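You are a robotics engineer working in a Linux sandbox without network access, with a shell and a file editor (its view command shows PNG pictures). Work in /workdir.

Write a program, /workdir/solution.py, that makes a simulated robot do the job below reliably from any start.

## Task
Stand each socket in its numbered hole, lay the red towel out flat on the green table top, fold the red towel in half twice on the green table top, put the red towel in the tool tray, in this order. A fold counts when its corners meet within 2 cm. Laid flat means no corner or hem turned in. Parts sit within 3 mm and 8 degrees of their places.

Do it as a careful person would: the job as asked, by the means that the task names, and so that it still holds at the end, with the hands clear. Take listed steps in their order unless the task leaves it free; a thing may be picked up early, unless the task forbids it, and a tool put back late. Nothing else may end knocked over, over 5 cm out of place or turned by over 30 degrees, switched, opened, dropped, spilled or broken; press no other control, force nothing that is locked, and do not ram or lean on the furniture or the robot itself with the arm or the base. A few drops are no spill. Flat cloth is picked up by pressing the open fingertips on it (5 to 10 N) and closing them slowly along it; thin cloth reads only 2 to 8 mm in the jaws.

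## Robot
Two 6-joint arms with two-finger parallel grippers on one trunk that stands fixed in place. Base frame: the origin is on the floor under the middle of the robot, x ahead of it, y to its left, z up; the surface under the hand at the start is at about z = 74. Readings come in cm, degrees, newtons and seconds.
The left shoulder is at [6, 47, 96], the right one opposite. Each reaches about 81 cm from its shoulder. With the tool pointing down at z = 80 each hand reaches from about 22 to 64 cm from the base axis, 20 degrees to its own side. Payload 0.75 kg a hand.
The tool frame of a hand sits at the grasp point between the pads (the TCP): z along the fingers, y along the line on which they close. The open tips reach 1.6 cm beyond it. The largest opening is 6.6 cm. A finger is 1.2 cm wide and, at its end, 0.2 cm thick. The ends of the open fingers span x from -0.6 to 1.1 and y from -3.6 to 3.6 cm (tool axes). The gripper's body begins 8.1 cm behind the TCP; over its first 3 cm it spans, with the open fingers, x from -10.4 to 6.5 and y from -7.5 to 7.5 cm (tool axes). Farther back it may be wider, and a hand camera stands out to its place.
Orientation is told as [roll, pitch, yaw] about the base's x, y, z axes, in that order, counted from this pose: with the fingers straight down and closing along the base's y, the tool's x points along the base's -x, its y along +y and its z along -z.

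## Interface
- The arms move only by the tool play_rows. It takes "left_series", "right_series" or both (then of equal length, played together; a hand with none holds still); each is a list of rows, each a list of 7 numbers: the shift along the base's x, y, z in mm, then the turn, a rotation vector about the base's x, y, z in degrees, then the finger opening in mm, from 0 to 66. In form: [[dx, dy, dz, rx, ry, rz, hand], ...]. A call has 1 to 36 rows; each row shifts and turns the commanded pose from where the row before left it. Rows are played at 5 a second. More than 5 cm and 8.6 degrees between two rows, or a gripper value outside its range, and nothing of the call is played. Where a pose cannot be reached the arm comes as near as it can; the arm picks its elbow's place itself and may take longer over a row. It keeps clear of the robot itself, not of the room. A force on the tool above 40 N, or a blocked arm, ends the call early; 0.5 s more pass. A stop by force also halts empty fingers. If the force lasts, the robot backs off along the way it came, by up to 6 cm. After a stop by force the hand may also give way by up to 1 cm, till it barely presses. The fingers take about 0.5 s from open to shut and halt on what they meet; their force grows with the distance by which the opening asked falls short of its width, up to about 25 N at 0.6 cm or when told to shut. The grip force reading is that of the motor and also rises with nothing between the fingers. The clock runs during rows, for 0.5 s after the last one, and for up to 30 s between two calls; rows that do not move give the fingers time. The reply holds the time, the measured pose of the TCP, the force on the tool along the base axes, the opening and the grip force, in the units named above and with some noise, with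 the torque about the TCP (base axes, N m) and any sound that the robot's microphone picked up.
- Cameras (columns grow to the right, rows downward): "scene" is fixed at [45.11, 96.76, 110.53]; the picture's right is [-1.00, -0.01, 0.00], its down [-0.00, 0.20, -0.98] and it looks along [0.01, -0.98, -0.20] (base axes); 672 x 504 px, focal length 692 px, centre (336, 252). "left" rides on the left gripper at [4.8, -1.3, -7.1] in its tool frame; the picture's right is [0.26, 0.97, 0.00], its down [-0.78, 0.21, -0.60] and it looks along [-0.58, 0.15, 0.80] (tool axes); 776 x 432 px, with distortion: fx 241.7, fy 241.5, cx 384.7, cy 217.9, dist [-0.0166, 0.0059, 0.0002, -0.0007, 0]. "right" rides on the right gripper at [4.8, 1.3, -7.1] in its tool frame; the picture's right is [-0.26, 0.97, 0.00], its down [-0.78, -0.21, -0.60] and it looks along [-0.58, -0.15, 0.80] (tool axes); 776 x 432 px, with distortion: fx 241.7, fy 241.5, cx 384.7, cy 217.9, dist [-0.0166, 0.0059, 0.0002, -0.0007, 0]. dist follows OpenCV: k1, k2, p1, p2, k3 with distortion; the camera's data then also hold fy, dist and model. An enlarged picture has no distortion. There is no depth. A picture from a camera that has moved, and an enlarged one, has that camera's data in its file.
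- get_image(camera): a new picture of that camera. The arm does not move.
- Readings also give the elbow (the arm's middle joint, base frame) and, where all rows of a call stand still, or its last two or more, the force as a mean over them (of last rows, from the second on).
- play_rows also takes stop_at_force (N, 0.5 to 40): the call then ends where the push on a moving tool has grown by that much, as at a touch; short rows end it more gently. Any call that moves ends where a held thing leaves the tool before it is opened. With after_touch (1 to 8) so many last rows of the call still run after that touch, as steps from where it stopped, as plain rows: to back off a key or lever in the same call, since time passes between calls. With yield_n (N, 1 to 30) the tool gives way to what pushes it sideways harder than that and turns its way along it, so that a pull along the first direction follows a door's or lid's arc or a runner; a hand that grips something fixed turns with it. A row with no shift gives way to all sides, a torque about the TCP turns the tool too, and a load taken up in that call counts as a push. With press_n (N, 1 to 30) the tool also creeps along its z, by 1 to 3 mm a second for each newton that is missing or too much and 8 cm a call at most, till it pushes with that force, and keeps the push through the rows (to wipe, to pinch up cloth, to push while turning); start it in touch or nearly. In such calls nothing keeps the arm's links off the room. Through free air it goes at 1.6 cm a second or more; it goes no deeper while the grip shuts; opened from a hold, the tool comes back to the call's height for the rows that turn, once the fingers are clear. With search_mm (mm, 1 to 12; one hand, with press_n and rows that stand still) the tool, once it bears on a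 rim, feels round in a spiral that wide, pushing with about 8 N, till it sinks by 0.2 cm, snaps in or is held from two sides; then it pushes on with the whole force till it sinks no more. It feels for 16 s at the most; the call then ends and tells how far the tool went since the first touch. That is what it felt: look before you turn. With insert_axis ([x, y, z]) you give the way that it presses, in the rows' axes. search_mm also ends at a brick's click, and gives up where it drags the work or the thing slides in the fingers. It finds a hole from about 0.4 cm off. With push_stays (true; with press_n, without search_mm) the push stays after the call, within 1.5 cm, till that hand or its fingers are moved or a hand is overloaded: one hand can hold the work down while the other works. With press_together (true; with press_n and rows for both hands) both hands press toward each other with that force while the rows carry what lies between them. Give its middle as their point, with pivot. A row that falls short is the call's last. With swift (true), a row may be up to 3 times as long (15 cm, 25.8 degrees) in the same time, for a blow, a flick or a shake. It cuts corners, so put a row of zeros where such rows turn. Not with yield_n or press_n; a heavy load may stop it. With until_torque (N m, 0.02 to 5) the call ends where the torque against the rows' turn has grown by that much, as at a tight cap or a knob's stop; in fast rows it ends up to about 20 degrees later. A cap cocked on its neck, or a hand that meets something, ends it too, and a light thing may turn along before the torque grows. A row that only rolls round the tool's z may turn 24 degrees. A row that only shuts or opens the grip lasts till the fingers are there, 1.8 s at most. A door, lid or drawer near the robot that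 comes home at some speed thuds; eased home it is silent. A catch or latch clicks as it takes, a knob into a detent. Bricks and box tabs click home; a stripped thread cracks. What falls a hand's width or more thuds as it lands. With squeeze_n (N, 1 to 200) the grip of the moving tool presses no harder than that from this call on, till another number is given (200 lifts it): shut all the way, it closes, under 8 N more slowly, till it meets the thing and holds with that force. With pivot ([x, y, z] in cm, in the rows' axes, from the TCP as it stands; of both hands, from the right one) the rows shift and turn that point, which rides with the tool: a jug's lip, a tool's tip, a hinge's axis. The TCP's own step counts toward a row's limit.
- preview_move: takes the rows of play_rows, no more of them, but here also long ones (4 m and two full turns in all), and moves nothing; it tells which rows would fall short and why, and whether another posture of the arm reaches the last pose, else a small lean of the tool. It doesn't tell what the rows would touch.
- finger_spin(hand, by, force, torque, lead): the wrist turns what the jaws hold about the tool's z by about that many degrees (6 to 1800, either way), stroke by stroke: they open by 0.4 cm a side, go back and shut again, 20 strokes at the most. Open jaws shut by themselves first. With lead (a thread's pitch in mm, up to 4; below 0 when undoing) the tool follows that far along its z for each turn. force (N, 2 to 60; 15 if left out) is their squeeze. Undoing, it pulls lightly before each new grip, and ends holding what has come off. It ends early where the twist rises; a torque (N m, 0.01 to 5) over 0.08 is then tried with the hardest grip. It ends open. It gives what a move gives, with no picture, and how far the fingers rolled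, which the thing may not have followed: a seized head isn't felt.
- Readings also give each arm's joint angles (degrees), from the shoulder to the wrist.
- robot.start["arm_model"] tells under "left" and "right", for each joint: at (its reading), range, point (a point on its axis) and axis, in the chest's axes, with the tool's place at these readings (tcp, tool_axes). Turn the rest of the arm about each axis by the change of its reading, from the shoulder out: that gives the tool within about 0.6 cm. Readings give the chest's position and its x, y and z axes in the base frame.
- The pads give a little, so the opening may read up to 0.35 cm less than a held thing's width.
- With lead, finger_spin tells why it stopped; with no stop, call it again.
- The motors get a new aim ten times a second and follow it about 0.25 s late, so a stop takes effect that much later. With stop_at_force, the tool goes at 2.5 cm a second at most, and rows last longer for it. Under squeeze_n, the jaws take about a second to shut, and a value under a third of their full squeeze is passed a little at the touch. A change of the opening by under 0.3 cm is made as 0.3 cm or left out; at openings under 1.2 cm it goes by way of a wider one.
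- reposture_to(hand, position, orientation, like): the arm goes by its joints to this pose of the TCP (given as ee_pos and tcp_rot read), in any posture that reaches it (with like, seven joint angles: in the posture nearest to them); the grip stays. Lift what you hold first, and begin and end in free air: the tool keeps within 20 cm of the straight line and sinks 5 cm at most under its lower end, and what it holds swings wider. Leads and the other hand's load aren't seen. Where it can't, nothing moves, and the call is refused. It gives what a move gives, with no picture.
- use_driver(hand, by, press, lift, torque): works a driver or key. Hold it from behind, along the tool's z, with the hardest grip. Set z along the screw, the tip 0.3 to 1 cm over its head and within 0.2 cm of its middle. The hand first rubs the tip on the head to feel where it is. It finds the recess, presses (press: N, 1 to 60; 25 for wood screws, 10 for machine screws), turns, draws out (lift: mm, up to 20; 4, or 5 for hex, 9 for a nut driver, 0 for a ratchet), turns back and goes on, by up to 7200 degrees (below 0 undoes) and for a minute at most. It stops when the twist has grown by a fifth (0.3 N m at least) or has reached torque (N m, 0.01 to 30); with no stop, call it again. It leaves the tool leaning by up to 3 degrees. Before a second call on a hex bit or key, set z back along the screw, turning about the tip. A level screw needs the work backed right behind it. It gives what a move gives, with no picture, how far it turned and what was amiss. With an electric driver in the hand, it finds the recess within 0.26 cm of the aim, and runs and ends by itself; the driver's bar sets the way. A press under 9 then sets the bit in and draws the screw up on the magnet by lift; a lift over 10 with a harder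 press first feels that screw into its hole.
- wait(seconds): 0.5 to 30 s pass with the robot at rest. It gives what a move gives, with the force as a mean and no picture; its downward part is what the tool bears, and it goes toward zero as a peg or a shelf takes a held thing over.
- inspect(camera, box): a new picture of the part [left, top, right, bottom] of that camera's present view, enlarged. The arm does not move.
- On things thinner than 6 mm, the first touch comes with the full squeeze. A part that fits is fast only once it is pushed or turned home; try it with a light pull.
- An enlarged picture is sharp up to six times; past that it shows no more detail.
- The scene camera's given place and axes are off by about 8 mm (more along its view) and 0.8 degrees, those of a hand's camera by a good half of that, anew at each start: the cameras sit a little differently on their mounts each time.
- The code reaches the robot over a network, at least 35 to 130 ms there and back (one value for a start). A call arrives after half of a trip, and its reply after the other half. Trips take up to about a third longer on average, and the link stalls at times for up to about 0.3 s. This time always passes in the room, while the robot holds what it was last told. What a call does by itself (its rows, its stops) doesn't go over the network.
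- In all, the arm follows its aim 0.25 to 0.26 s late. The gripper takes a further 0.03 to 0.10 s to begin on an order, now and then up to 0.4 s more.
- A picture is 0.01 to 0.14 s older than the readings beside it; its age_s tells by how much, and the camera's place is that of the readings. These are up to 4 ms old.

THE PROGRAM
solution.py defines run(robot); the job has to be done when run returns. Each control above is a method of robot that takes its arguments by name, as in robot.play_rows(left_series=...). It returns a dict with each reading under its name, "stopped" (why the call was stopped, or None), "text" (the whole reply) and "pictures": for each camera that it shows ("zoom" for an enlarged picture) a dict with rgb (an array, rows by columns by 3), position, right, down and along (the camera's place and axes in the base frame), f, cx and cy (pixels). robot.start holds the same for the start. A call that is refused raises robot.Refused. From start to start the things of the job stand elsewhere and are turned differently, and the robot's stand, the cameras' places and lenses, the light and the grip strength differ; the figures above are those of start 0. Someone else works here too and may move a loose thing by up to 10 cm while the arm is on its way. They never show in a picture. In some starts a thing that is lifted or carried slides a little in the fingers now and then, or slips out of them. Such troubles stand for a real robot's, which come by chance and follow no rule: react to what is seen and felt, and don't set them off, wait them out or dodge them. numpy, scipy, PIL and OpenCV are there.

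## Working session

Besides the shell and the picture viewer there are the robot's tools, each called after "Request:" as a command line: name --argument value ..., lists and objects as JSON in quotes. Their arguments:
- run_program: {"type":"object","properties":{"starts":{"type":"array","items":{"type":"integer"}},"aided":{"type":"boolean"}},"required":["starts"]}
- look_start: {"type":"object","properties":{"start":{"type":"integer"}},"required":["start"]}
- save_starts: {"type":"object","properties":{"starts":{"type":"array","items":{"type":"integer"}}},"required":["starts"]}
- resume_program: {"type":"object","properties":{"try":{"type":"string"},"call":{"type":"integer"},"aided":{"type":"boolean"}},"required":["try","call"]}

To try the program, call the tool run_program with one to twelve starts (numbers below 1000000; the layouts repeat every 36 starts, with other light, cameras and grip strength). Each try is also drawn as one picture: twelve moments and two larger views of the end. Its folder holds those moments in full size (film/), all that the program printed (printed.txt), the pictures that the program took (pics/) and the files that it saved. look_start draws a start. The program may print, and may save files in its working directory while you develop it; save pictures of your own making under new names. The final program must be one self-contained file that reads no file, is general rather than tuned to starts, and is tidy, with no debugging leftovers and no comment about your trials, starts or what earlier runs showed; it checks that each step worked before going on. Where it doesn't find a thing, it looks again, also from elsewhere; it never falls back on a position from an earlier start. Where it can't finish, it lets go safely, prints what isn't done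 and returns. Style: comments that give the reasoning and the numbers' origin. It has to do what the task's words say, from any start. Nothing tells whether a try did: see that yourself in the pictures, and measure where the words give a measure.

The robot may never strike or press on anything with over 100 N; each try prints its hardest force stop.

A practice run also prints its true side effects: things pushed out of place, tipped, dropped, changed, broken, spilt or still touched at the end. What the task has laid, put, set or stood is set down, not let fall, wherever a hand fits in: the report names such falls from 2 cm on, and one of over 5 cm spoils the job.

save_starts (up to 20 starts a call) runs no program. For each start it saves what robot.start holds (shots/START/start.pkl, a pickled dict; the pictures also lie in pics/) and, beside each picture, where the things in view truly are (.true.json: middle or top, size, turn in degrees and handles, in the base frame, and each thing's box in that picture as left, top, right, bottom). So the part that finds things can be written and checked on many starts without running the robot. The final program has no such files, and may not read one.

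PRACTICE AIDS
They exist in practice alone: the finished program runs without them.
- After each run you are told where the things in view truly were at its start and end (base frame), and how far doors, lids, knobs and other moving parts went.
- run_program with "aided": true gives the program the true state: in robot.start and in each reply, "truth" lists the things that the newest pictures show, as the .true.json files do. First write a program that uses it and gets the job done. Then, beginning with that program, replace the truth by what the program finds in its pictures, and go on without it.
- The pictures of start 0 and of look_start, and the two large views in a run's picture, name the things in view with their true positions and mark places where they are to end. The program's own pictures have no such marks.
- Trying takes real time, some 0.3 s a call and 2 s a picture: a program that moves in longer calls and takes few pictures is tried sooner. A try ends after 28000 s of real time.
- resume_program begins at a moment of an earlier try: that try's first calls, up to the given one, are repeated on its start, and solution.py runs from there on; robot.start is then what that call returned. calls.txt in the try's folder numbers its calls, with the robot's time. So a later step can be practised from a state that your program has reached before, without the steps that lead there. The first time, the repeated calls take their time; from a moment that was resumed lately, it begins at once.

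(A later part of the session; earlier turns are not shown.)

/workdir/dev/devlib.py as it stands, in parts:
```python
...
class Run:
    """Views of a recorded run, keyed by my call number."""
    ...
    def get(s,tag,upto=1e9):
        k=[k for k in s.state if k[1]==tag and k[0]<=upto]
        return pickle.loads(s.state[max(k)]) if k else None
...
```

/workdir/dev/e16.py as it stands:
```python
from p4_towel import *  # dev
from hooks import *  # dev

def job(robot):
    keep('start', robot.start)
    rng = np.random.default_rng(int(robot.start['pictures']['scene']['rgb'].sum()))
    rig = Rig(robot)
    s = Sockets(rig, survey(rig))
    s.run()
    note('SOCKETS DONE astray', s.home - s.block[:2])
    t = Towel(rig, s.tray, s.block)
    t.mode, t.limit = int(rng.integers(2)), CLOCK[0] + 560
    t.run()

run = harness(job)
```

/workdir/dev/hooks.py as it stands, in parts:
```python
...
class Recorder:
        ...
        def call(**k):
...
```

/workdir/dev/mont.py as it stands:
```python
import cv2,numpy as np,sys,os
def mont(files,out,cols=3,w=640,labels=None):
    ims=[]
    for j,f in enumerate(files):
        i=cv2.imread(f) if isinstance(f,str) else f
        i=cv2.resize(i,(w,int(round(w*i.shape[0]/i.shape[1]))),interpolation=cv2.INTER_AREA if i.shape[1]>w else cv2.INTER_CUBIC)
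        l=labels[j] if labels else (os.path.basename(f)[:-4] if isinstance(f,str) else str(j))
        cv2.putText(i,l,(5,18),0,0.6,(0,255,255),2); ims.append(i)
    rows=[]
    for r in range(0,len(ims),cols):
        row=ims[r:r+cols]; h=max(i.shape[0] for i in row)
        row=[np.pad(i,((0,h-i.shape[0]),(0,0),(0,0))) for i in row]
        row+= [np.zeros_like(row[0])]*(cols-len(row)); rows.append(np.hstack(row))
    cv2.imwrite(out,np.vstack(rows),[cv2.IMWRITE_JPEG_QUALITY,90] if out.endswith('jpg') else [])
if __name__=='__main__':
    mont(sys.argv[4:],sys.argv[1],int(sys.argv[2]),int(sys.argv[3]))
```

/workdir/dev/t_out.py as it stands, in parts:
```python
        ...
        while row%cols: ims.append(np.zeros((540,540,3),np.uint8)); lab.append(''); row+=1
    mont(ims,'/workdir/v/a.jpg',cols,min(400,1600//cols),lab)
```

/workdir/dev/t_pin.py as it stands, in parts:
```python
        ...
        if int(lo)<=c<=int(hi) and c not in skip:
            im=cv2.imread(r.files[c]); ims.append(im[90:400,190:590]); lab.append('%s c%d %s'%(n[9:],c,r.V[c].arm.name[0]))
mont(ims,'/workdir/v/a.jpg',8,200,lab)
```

```bash
cd /workdir/runs; for s in 41 44 50 56 71; do echo == $s; grep -nE 'FOLD2|STOW|\] up|\] hanging|\] down|\] left|MEET' 021_start$s/notes.txt | awk '/FOLD2/{f=1} f' | cut -c1-210 | grep -B1 -A5 '\] up' | head -20; done
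```

```text
== 41
168:[c321 t494 w1489] FOLD2 0.28 True
171:[c333 t516 w1603] up 98.00 [[31.3, -3.0, 78.6], [31.8, -3.2, 78.2], [31.7, -2.0, 78.0], [31.5, -2.0, 78.5]] 0.06
172:[c336 t521 w1632] hanging 96.90 [[21.3, -22.8, 77.3], [21.4, -22.4, 77.0], [20.6, -22.7, 76.9], [20.5, -22.5, 77.4]] 0.06
173:[c338 t527 w1674] down 78.80 [[32.6, -23.4, 74.1], [32.1, -22.6, 74.2], [31.8, -23.0, 74.3], [31.6, -22.8, 74.3]] 0.21
174:[c340 t530 w1684] left 75.60 [[32.6, -23.4, 74.1], [32.2, -22.6, 74.2], [31.8, -23.0, 74.3], [31.7, -22.8, 74.3]] 0.25
177:[c347 t538 w1693] MEET fold2 a [ 0.4 -0.8] [-0.1  0.2] b [ 0.9 -0.6] [0.4 0.4] max 1.08 z [74.1 74.2 74.3 74.3]
179:[c354 t548 w1705] STOW 1 True [ 40.7  -47.2    1.47]
== 44
182:[c348 t543 w1584] FOLD2 0.28 True
185:[c360 t562 w1628] up 98.40 [[28.7, -9.9, 82.5], [29.6, -5.4, 78.4], [29.0, -3.0, 78.4], [30.1, -1.3, 78.9]] 0.08
186:[c363 t567 w1646] hanging 97.10 [[27.0, -25.1, 81.0], [22.4, -23.2, 76.5], [20.7, -23.7, 76.6], [20.3, -22.8, 77.3]] 0.08
187:[c365 t573 w1666] down 77.90 [[34.4, -26.5, 74.1], [29.7, -21.7, 74.1], [29.7, -22.2, 74.3], [30.4, -21.9, 74.5]] 0.27
188:[c367 t576 w1676] left 76.30 [[34.4, -26.5, 74.1], [29.7, -21.7, 74.1], [29.7, -22.2, 74.3], [30.4, -21.9, 74.5]] 0.30
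191:[c374 t584 w1686] MEET fold2 a [ 4.7 -4.8] [0.7 0.3] b [ 4.  -4.6] [0.  0.5] max 6.72 z [74.1 74.1 74.3 74.5]
197:[c387 t609 w1762] left 78.00 [[45.0, -18.1, 74.1], [39.4, -14.5, 74.2], [40.7, -14.0, 74.4], [43.1, -13.0, 74.7]] 0.29
== 50
192:[c336 t499 w1371] FOLD2 0.70 True
195:[c347 t516 w1442] up 96.30 [[36.7, 4.2, 74.1], [32.2, 1.6, 76.5], [31.4, -0.9, 77.9], [35.4, -7.7, 75.3]] 0.13
196:[c350 t521 w1468] hanging 95.30 [[21.2, -12.8, 67.9], [17.9, -22.1, 75.5], [20.0, -22.3, 76.9], [26.8, -18.1, 75.4]] 0.11
197:[c352 t527 w1498] down 79.10 [[21.8, -14.3, 72.1], [28.8, -23.5, 74.1], [30.7, -22.7, 74.1], [34.1, -16.7, 74.6]] 0.24
198:[c354 t530 w1511] left 79.20 [[22.2, -14.3, 71.6], [28.7, -23.5, 74.1], [30.6, -22.7, 74.1], [34.1, -16.7, 74.6]] 0.25
201:[c361 t538 w1526] MEET fold2 a [-6.5  9.2] [3.5 6. ] b [-11.9   2.4] [-1.9 -0.8] max 12.14 z [71.6 74.1 74.1 74.6]
207:[c373 t559 w1606] left 78.30 [[32.3, -7.8, 74.1], [42.4, -13.7, 74.1], [43.4, -12.4, 74.1], [45.3, -5.6, 74.6]] 0.25
== 56
190:[c336 t486 w1327] FOLD2 0.28 True
193:[c347 t502 w1400] up 97.00 [[35.4, 0.0, 75.3], [37.7, 0.2, 77.7], [30.8, -0.8, 76.8], [33.5, -1.0, 75.7]] 0.08
194:[c350 t507 w1425] hanging 96.50 [[21.2, -19.5, 74.8], [20.1, -17.6, 77.2], [21.5, -24.8, 76.6], [21.8, -21.6, 75.3]] 0.07
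195:[c352 t513 w1457] down 78.50 [[28.8, -20.1, 74.5], [31.0, -18.5, 75.0], [31.1, -25.3, 74.5], [29.0, -21.6, 74.1]] 0.24
196:[c354 t516 w1469] left 78.30 [[28.8, -20.1, 74.5], [31.0, -18.5, 75.0], [31.1, -25.3, 74.5], [29.0, -21.6, 74.1]] 0.26
199:[c361 t523 w1483] MEET fold2 a [-2.2 -1.6] [-2.1  3.7] b [-0.2  1.5] [-0.1  6.8] max 6.80 z [74.5 75.  74.5 74.1]
202:[c368 t533 w1498] STOW 0 True [ 41.6  -49.     1.62]
205:[c376 t550 w1543] up 98.90 [[38.8, -20.6, 77.4], [38.0, -19.5, 79.6], [40.9, -24.3, 78.1], [39.3, -22.2, 77.9]] 0.06
206:[c377 t555 w1558] hanging 96.20 [[38.0, -28.4, 74.8], [38.8, -27.3, 77.1], [35.2, -30.0, 74.9], [36.3, -29.0, 75.3]] 0.06
207:[c379 t560 w1582] down 79.20 [[36.1, -37.0, 75.0], [37.2, -39.0, 75.3], [33.8, -38.1, 74.6], [34.7, -37.6, 74.5]] 0.25
208:[c381 t564 w1588] left 79.10 [[36.1, -37.1, 75.0], [37.2, -39.0, 75.4], [33.8, -38.2, 74.6], [34.7, -37.8, 74.5]] 0.26
210:[c389 t573 w1598] MEET stow a [-1.1  1.9] [0.9 0.4] b [1.4 0.7] [ 3.4 -0.8] max 3.49 z [75.  75.4 74.6 74.5]
== 71
165:[c269 t369 w890] FOLD2 0.70 True
168:[c280 t386 w948] up 96.30 [[31.1, -3.0, 78.0], [36.7, -10.7, 74.1], [34.1, 3.7, 74.1], [31.6, -1.7, 76.6]] 0.12
169:[c283 t391 w973] hanging 95.40 [[22.9, -21.6, 77.4], [28.7, -17.6, 74.1], [17.4, -16.7, 67.0], [21.6, -20.7, 75.5]] 0.13
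170:[c285 t397 w1010] down 77.70 [[31.7, -20.7, 74.1], [37.1, -17.0, 74.1], [21.9, -19.5, 73.0], [29.8, -20.7, 74.1]] 0.26
171:[c287 t400 w1020] left 77.80 [[31.7, -20.7, 74.1], [37.1, -17.0, 74.1], [21.9, -19.5, 72.9], [29.8, -20.7, 74.1]] 0.27
174:[c294 t407 w1033] MEET fold2 a [-5.4 -3.7] [ 7.9 -1.2] b [1.9 0. ] [15.2  2.5] max 15.40 z [74.1 74.1 72.9 74.1]
180:[c306 t428 w1121] left 78.00 [[42.1, -11.7, 74.1], [44.7, -5.5, 74.1], [33.0, -14.8, 74.1], [40.8, -12.5, 74.1]] 0.28
```

```bash
cd /workdir/dev; cat t_out.py | head -30; cat > t_pic.py <<'E'
# usage: t_pic.py COLS W run:call[,call] ...  raw pictures at these get_image calls (or ranges a-b); env CROP=l,t,r,b
from t_out import *
ims=[];lab=[]; cols=int(sys.argv[1]); W=int(sys.argv[2])
for a in sys.argv[3:]:
    n,cs=a.split(':'); n=n.replace('_','_start'); r=Run(n); sel=[]
    for c in cs.split(','):
        if '-' in c: lo,hi=map(int,c.split('-')); sel+=[k for k in r.files if lo<=k<=hi]
        else: sel.append(next(k for k in r.files if k>=int(c)))
    for c in sel:
        im=cv2.imread(r.files[c])[:,:,::-1]
        if os.environ.get('CROP'): l,t,rr,b=map(int,os.environ['CROP'].split(',')); im=im[t:b,l:rr]
        elif im.shape[1]!=776: im=cv2.resize(im[100:100+374],(776,432))
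        ims.append(im.copy()); lab.append('%s c%d %s'%(n.replace('start',''),c,r.log[c][1]['camera']))
mont(ims,'/workdir/v/a.jpg',cols,W,lab)
E
python3 t_pic.py 3 640 021_41:331,334,335 021_50:345,348,349 021_71:278,281,282 021_56:345,348,349
```

```text
from devlib import *
from p4_towel import *
from mont import mont
import sys
def outlines(r):
    cs=sorted(r.V); res=[]
    for (c,tag) in sorted(r.state):
        if tag=='outline':
            k=pickle.loads(r.state[(c,tag)])
            n=k[1] if isinstance(k[1],int) else (3 if not res else 4)
            res.append((c,[r.V[x] for x in cs if x<=c][-n:]))
    return res
def top(views,centre,rad=27,z=74.2,cell=0.1):
    plan=Plan.around(centre,rad,cell); acc=0; W=0
    for v in views:
        cam=v.pose()[0]
        w=v.from_above(plan,z,np.float32(unhidden(v)))*np.exp(-(norm(plan.points-cam[:2])/(cam[2]-z))**2*6)+1e-30
        w=w.astype(np.float64)**4
        acc=acc+v.from_above(plan,z).astype(float)*v.arm.balance*w[...,None]; W=W+w
    im=np.clip(acc/W[...,None],0,255).astype(np.uint8)[::-1,::-1,::-1].copy()
    n=im.shape[0]
    def px(p):
        q=(np.asarray(p)[...,:2]-plan.low)/plan.cell; return (n-1-q[...,::-1]).round().astype(np.int32)
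    return im,px
if __name__=='__main__':
    ims=[];lab=[]
    names=sorted(os.path.basename(p) for a in sys.argv[2:] for p in glob.glob('/workdir/runs/'+a))
    cols=int(sys.argv[1])
    for n in names:
        r=Run(n); row=0
```

View /workdir/v/a.jpg

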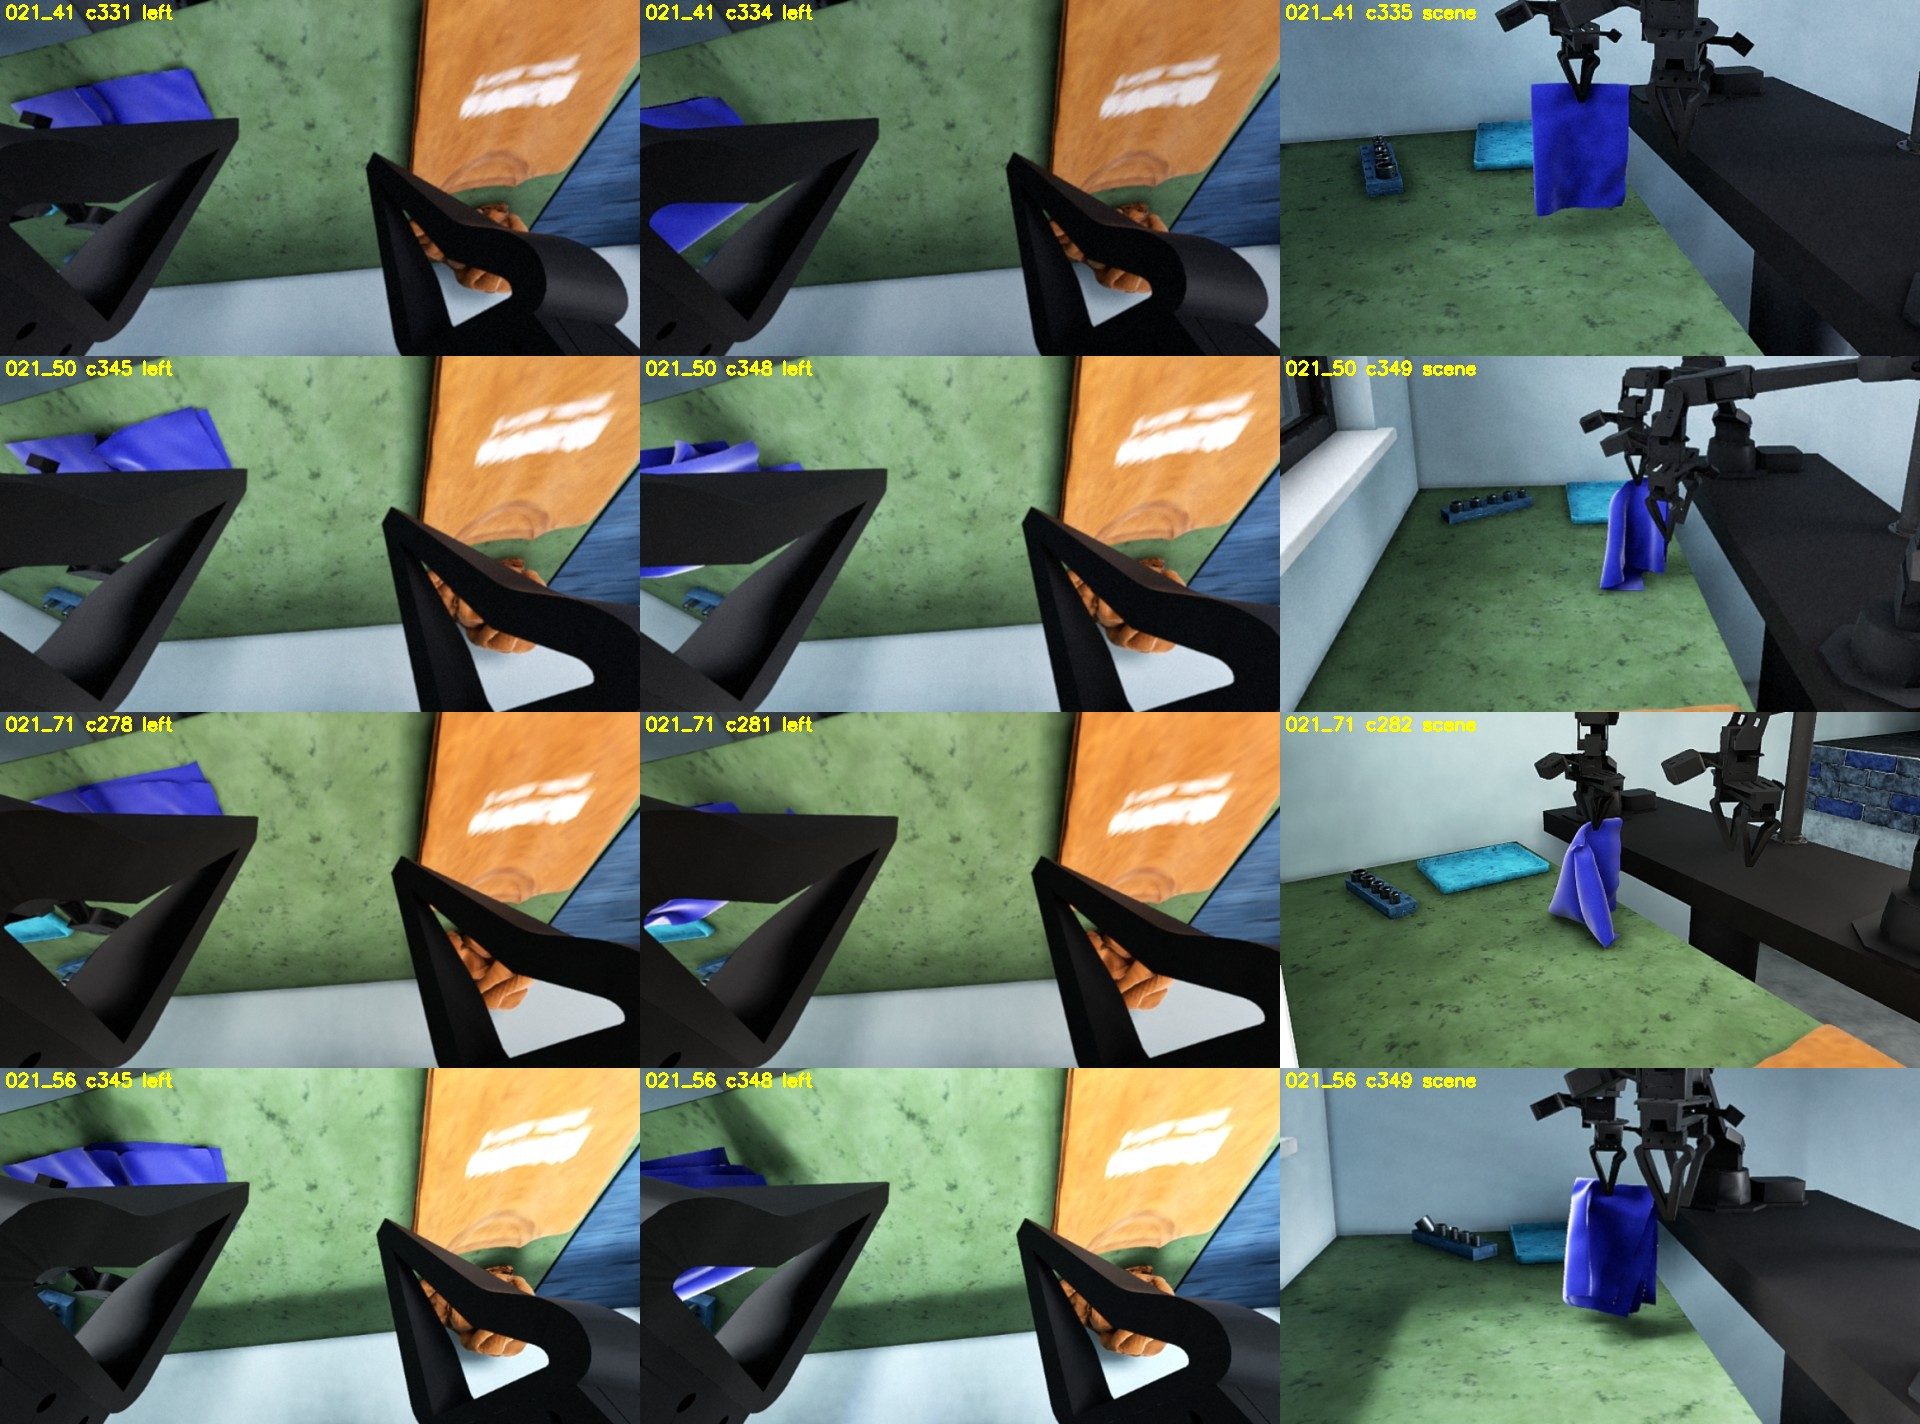

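```bash
cd /workdir/dev; sed -i 's/im=cv2.imread(r.files\[c\])\[:,:,::-1\]/im=cv2.imread(r.files[c])/' t_pic.py; cat > t_f2.py <<'E'
from t_out import *
import re
ims=[];lab=[]
for p in sorted(sum([glob.glob('/workdir/runs/'+a) for a in sys.argv[2:]],[])):
    n=os.path.basename(p); F=[int(l.split()[0][2:]) for l in open(p+'/notes.txt') if '] FOLD2' in l]
    if not F: continue
    r=Run(n)
    for c in F:
        ks=[k for k in r.V if c+5<k<c+16 and r.V[k].arm.name=='right' and r.V[k].opening<1.5]
        if ks:
            k=ks[0]; im=cv2.imread(r.files[k])[40:400,150:650].astype(float); im=np.clip(im*200/np.percentile(im[...,2],95),0,255).astype(np.uint8)
            ims.append(im); lab.append('%s c%d %.2f'%(n[9:],k,r.V[k].opening))
mont(ims,'/workdir/v/a.jpg',int(sys.argv[1]),1900//int(sys.argv[1]),lab)
E
python3 t_f2.py 5 '021_*'
```

```text
(no output)
```

View /workdir/v/a.jpg

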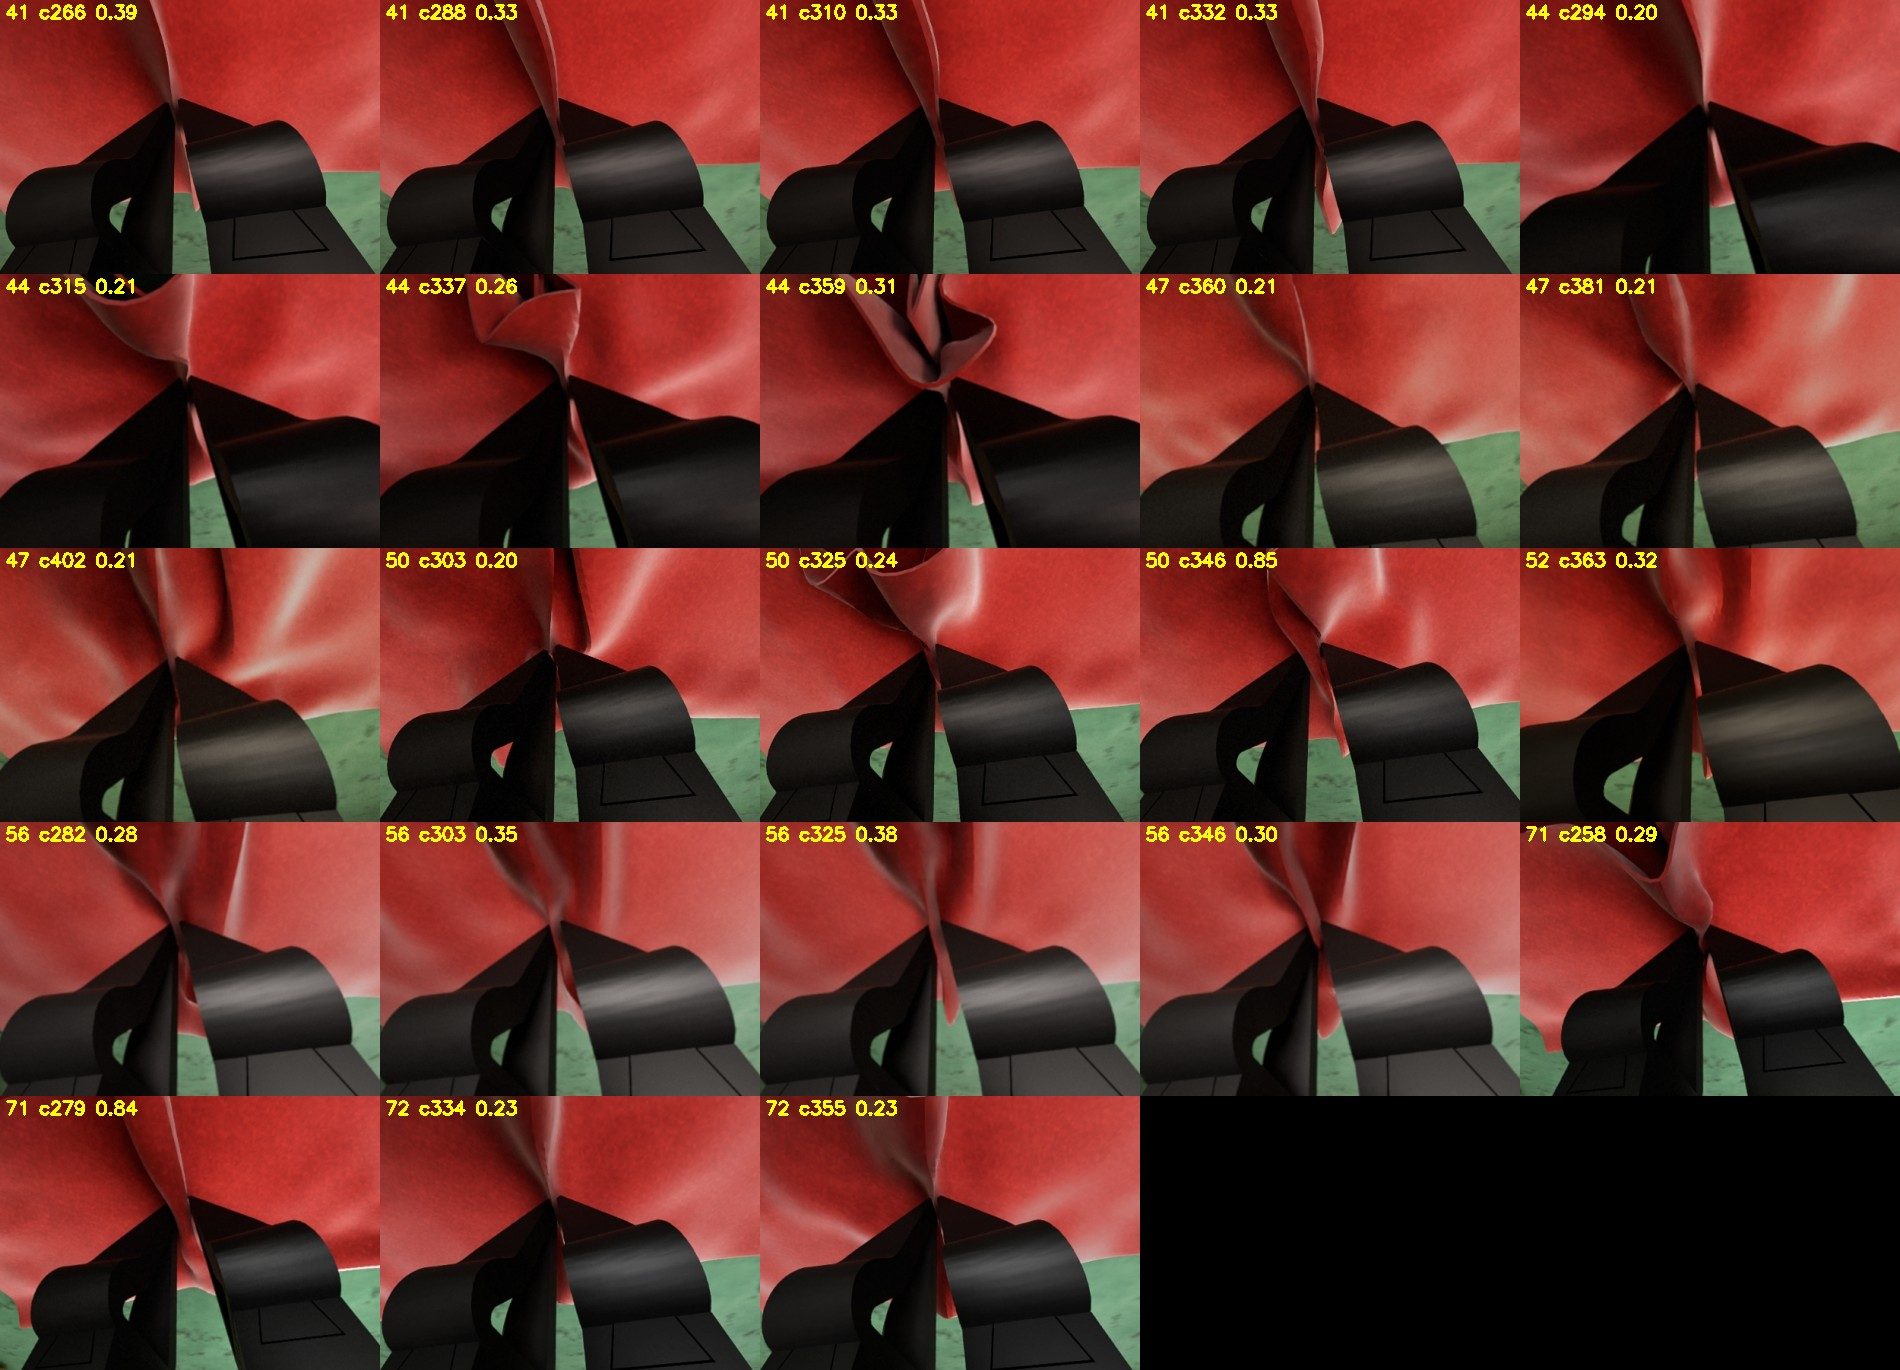

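```bash
cd /workdir/dev
cat e10.py | head -90; ls -d ../runs/01[45]_*; grep -hE 'TRY|trial|bite|square' ../runs/015_start*/notes.txt | head -40 | cut -c1-220
```

```text
from p4_towel import *  # dev
from hooks import *  # dev

def frame():
    c = tw(None)[:, :2]; c = c[np.argsort(c[:, 1])]; r, l = c[:2], c[2:]
    return l[l[:, 0].argmin()], l[l[:, 0].argmax()], r[r[:, 0].argmin()], r[r[:, 0].argmax()]   # nl, fl, nr, fr

def rolled(grip, drop):
    """outer finger lower by drop"""
    plain = grip.pose
    axis = at_height(left_of(direction(grip.across)), 0)
    def pose(height):
        return tipped(at_height(grip.place, TABLE + height), turn(-axis * drop / grip.opening) @ hand_axes(grip.heading, grip.tilt))
    grip.pose = pose

def make(arm, corner, u, v, p):
    """u: inward across the held hem; v: inward along it"""
    if p['diag']:
        n = unit(u + v); spot = corner + p['inner'] * n
    else:
        n = u; spot = corner + p['inner'] * u + p['side'] * v
    found = grips_at(arm, spot, bearing(n), 0, p['inner'] - p['outer'])
    if not found: return None
    g = found[0][1]; g.press = p['f']; g.v = dict(p, corner=corner, n=n)
    if p['drop']: rolled(g, p['drop'])
    return g

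KINDS = [dict(diag=False, inner=2.6, outer=-1.0), dict(diag=False, inner=3.2, outer=-0.8), dict(diag=False, inner=3.0, outer=0.6), dict(diag=False, inner=3.8, outer=0.6),
         dict(diag=True, inner=3.6, outer=-0.8), dict(diag=True, inner=4.5, outer=-0.5), dict(diag=True, inner=4.2, outer=1.2)]

def cycle(t, rng, far):
    rig = t.rig
    nl, fl, nr, fr = frame()
    u, v = unit(fl + fr - nl - nr), unit(nl + fl - nr - fr)
    grips = []
    for arm, corner in zip(rig.arms, (fl, fr) if far else (nl, nr)):
        for _ in range(10):
            k = rng.integers(len(KINDS))
            p = dict(KINDS[k], kind=k, side=rng.choice([1.5, 2.5]), f=rng.choice([3.0, 6.0]), drop=rng.choice([0, 0.25]), far=far, stroke=rng.random() < 0.5)
            g = make(arm, corner, -u if far else u, -arm.side * v, p)
            if g: break
        g.v['i'] = int(norm(tw(None)[:, :2] - corner).argmin()); g.v['before'] = tw(None)[g.v['i']]
        grips.append(g)
    t.set_down = lambda arms: None
    t.pinch(grips)
    rig.move({g.arm: [g.pose(1.0)] for g in grips}, speed=6)
    rig.jaws({arm: [3.0] for arm in rig.arms})
    def ending(g):
        out = -direction(g.across) * 4 * g.v['stroke']
        p = g.arm.pose()
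        return [(p[0] + at_height(out, 0), p[1]), (p[0] + at_height(out, 5), p[1])]
    rig.move({g.arm: ending(g) for g in grips}, speed=6)
    for g in grips:
        g.log.update(g.v, after=tw(None)[g.v['i']], endtip=g.arm.tip()); keep('grip' + g.arm.name, g.log)

def fold(t, grips, targets, height):
    ok = t.pinch(grips)
    if not ok: return False
    t.carry({g.arm: [(at_height(g.spot + s * (p - g.spot), TABLE + h), g.heading) for s, h in ((0.2, 0.6 * height), (0.5, height), (0.75, 0.7 * height), (0.95, 3))] for g, p in zip(grips, targets)}, speed=8); tw('over')
    t.carry({g.arm: [(at_height(p, TABLE + 1.2), g.heading)] for g, p in zip(grips, targets)}, speed=4); tw('down')
    note('tips', *[x for g, p in zip(grips, targets) for x in (g.arm.tip(), p, g.arm.opening)])
    t.release([g.arm for g in grips])
    return True

def job(robot):
    rig = resumed(robot)
    rng = np.random.default_rng(rig.saved['call'])
    t = Towel(rig); t.outline = 1
    for k in range(20):
        nl, fl, nr, fr = frame()
        cycle(t, rng, bool((nl + fl + nr + fr)[0] / 4 < 44.5))
    del t.set_down
    t.look()
    base = dict(diag=False, inner=3.8, outer=0.6, side=2.0, f=5, drop=0)
    for _ in range(3):
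        nl, fl, nr, fr = frame(); u, v = unit(fl + fr - nl - nr), unit(nl + fl - nr - fr)
        grips = [make(rig.left, fl, -u, -v, base), make(rig.right, fr, -u, v, base)]
        if fold(t, grips, [nl + 3.8 * u - 2 * v, nr + 3.8 * u + 2 * v], 10): break
    t.look(); note('FOLD1')
    box = cv2.boxPoints(cv2.minAreaRect(t.outline.line.astype(np.float32))).astype(float); box = box[np.argsort(box[:, 1])]
    r, l = box[:2].mean(0), box[2:].mean(0); v = unit(l - r)
    g = grips_at(rig.left, l - 4.5 * v, bearing(-v), 0, 3.8)[0][1]; g.press = 7
    fold(t, [g], [r + 4.5 * v], 14)
    t.look(); note('FOLD2')
    box = cv2.boxPoints(cv2.minAreaRect(t.outline.line.astype(np.float32))).astype(float); box = box[np.argsort(box[:, 1])]
    r, l = box[:2].mean(0), box[2:].mean(0); v = unit(l - r)
    g = grips_at(rig.right, r + 7.2 * v, bearing(v), 0, 6.4)[0][1]; g.press = 9
    t.pinch([g])
    tray = np.array(TRUTH['tool tray'].get('centre', TRUTH['tool tray'].get('top')))
    t.carry({rig.right: [(at_height(g.place, TABLE + 22), g.heading)]}, speed=8); tw('hanging'); robot.get_image(camera='scene')
../runs/014_start29
../runs/015_start4
```

```bash
cd /workdir/dev; ls; wc -l p1_core.py p2_vision.py p3_sockets.py p4_towel.py hooks.py e16.py
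```

```text
ba.py
ba2.py
ba_10.pkl
ba_23.pkl
build.sh
devlib.py
ds.pkl
dslib.py
e1.py
e10.py
e11.py
e12.py
e13.py
e14.py
e15.py
e16.py
e2.py
e3.py
e4.py
e5.py
e6.py
e7.py
e8.py
e9.py
err_10.pkl
err_23.pkl
fit.py
hooks.py
kin.py
lag.py
mkres.py
mock.py
mont.py
old_p3_v1.py
old_p4_v1.py
old_p4_v2.py
old_p4_v3.py
old_p4_v4.py
old_p4_v5.py
outl.pkl
p1_core.py
p2_vision.py
p3_sockets.py
p4_towel.py
res.py
t_cal.py
t_cal2.py
t_cls.py
t_cls2.py
t_cmp.py
t_col.py
t_cov.py
t_creep.py
t_data.py
t_ds.py
t_ds2.py
t_err.py
t_f1.py
t_f2.py
t_fk.py
t_geo.py
t_grip.py
t_grip2.py
t_hang.py
t_ins.py
t_lag.py
t_lag2.py
t_lag3.py
t_lag4.py
t_lay.py
t_lay2.py
t_lev.py
t_mask.py
t_miss.py
t_o2.py
t_out.py
t_pair.py
t_pair2.py
t_pair3.py
t_pic.py
t_pin.py
t_plan.py
t_seq.py
t_show.py
t_sock.py
t_stage.py
t_str.py
t_v1.py
x0.py
x1.py
x2.py
x3.py
x4.py
x5.py
x6.py
x7.py
   552 p1_core.py
   304 p2_vision.py
   459 p3_sockets.py
   751 p4_towel.py
    53 hooks.py
    15 e16.py
  2134 total
```

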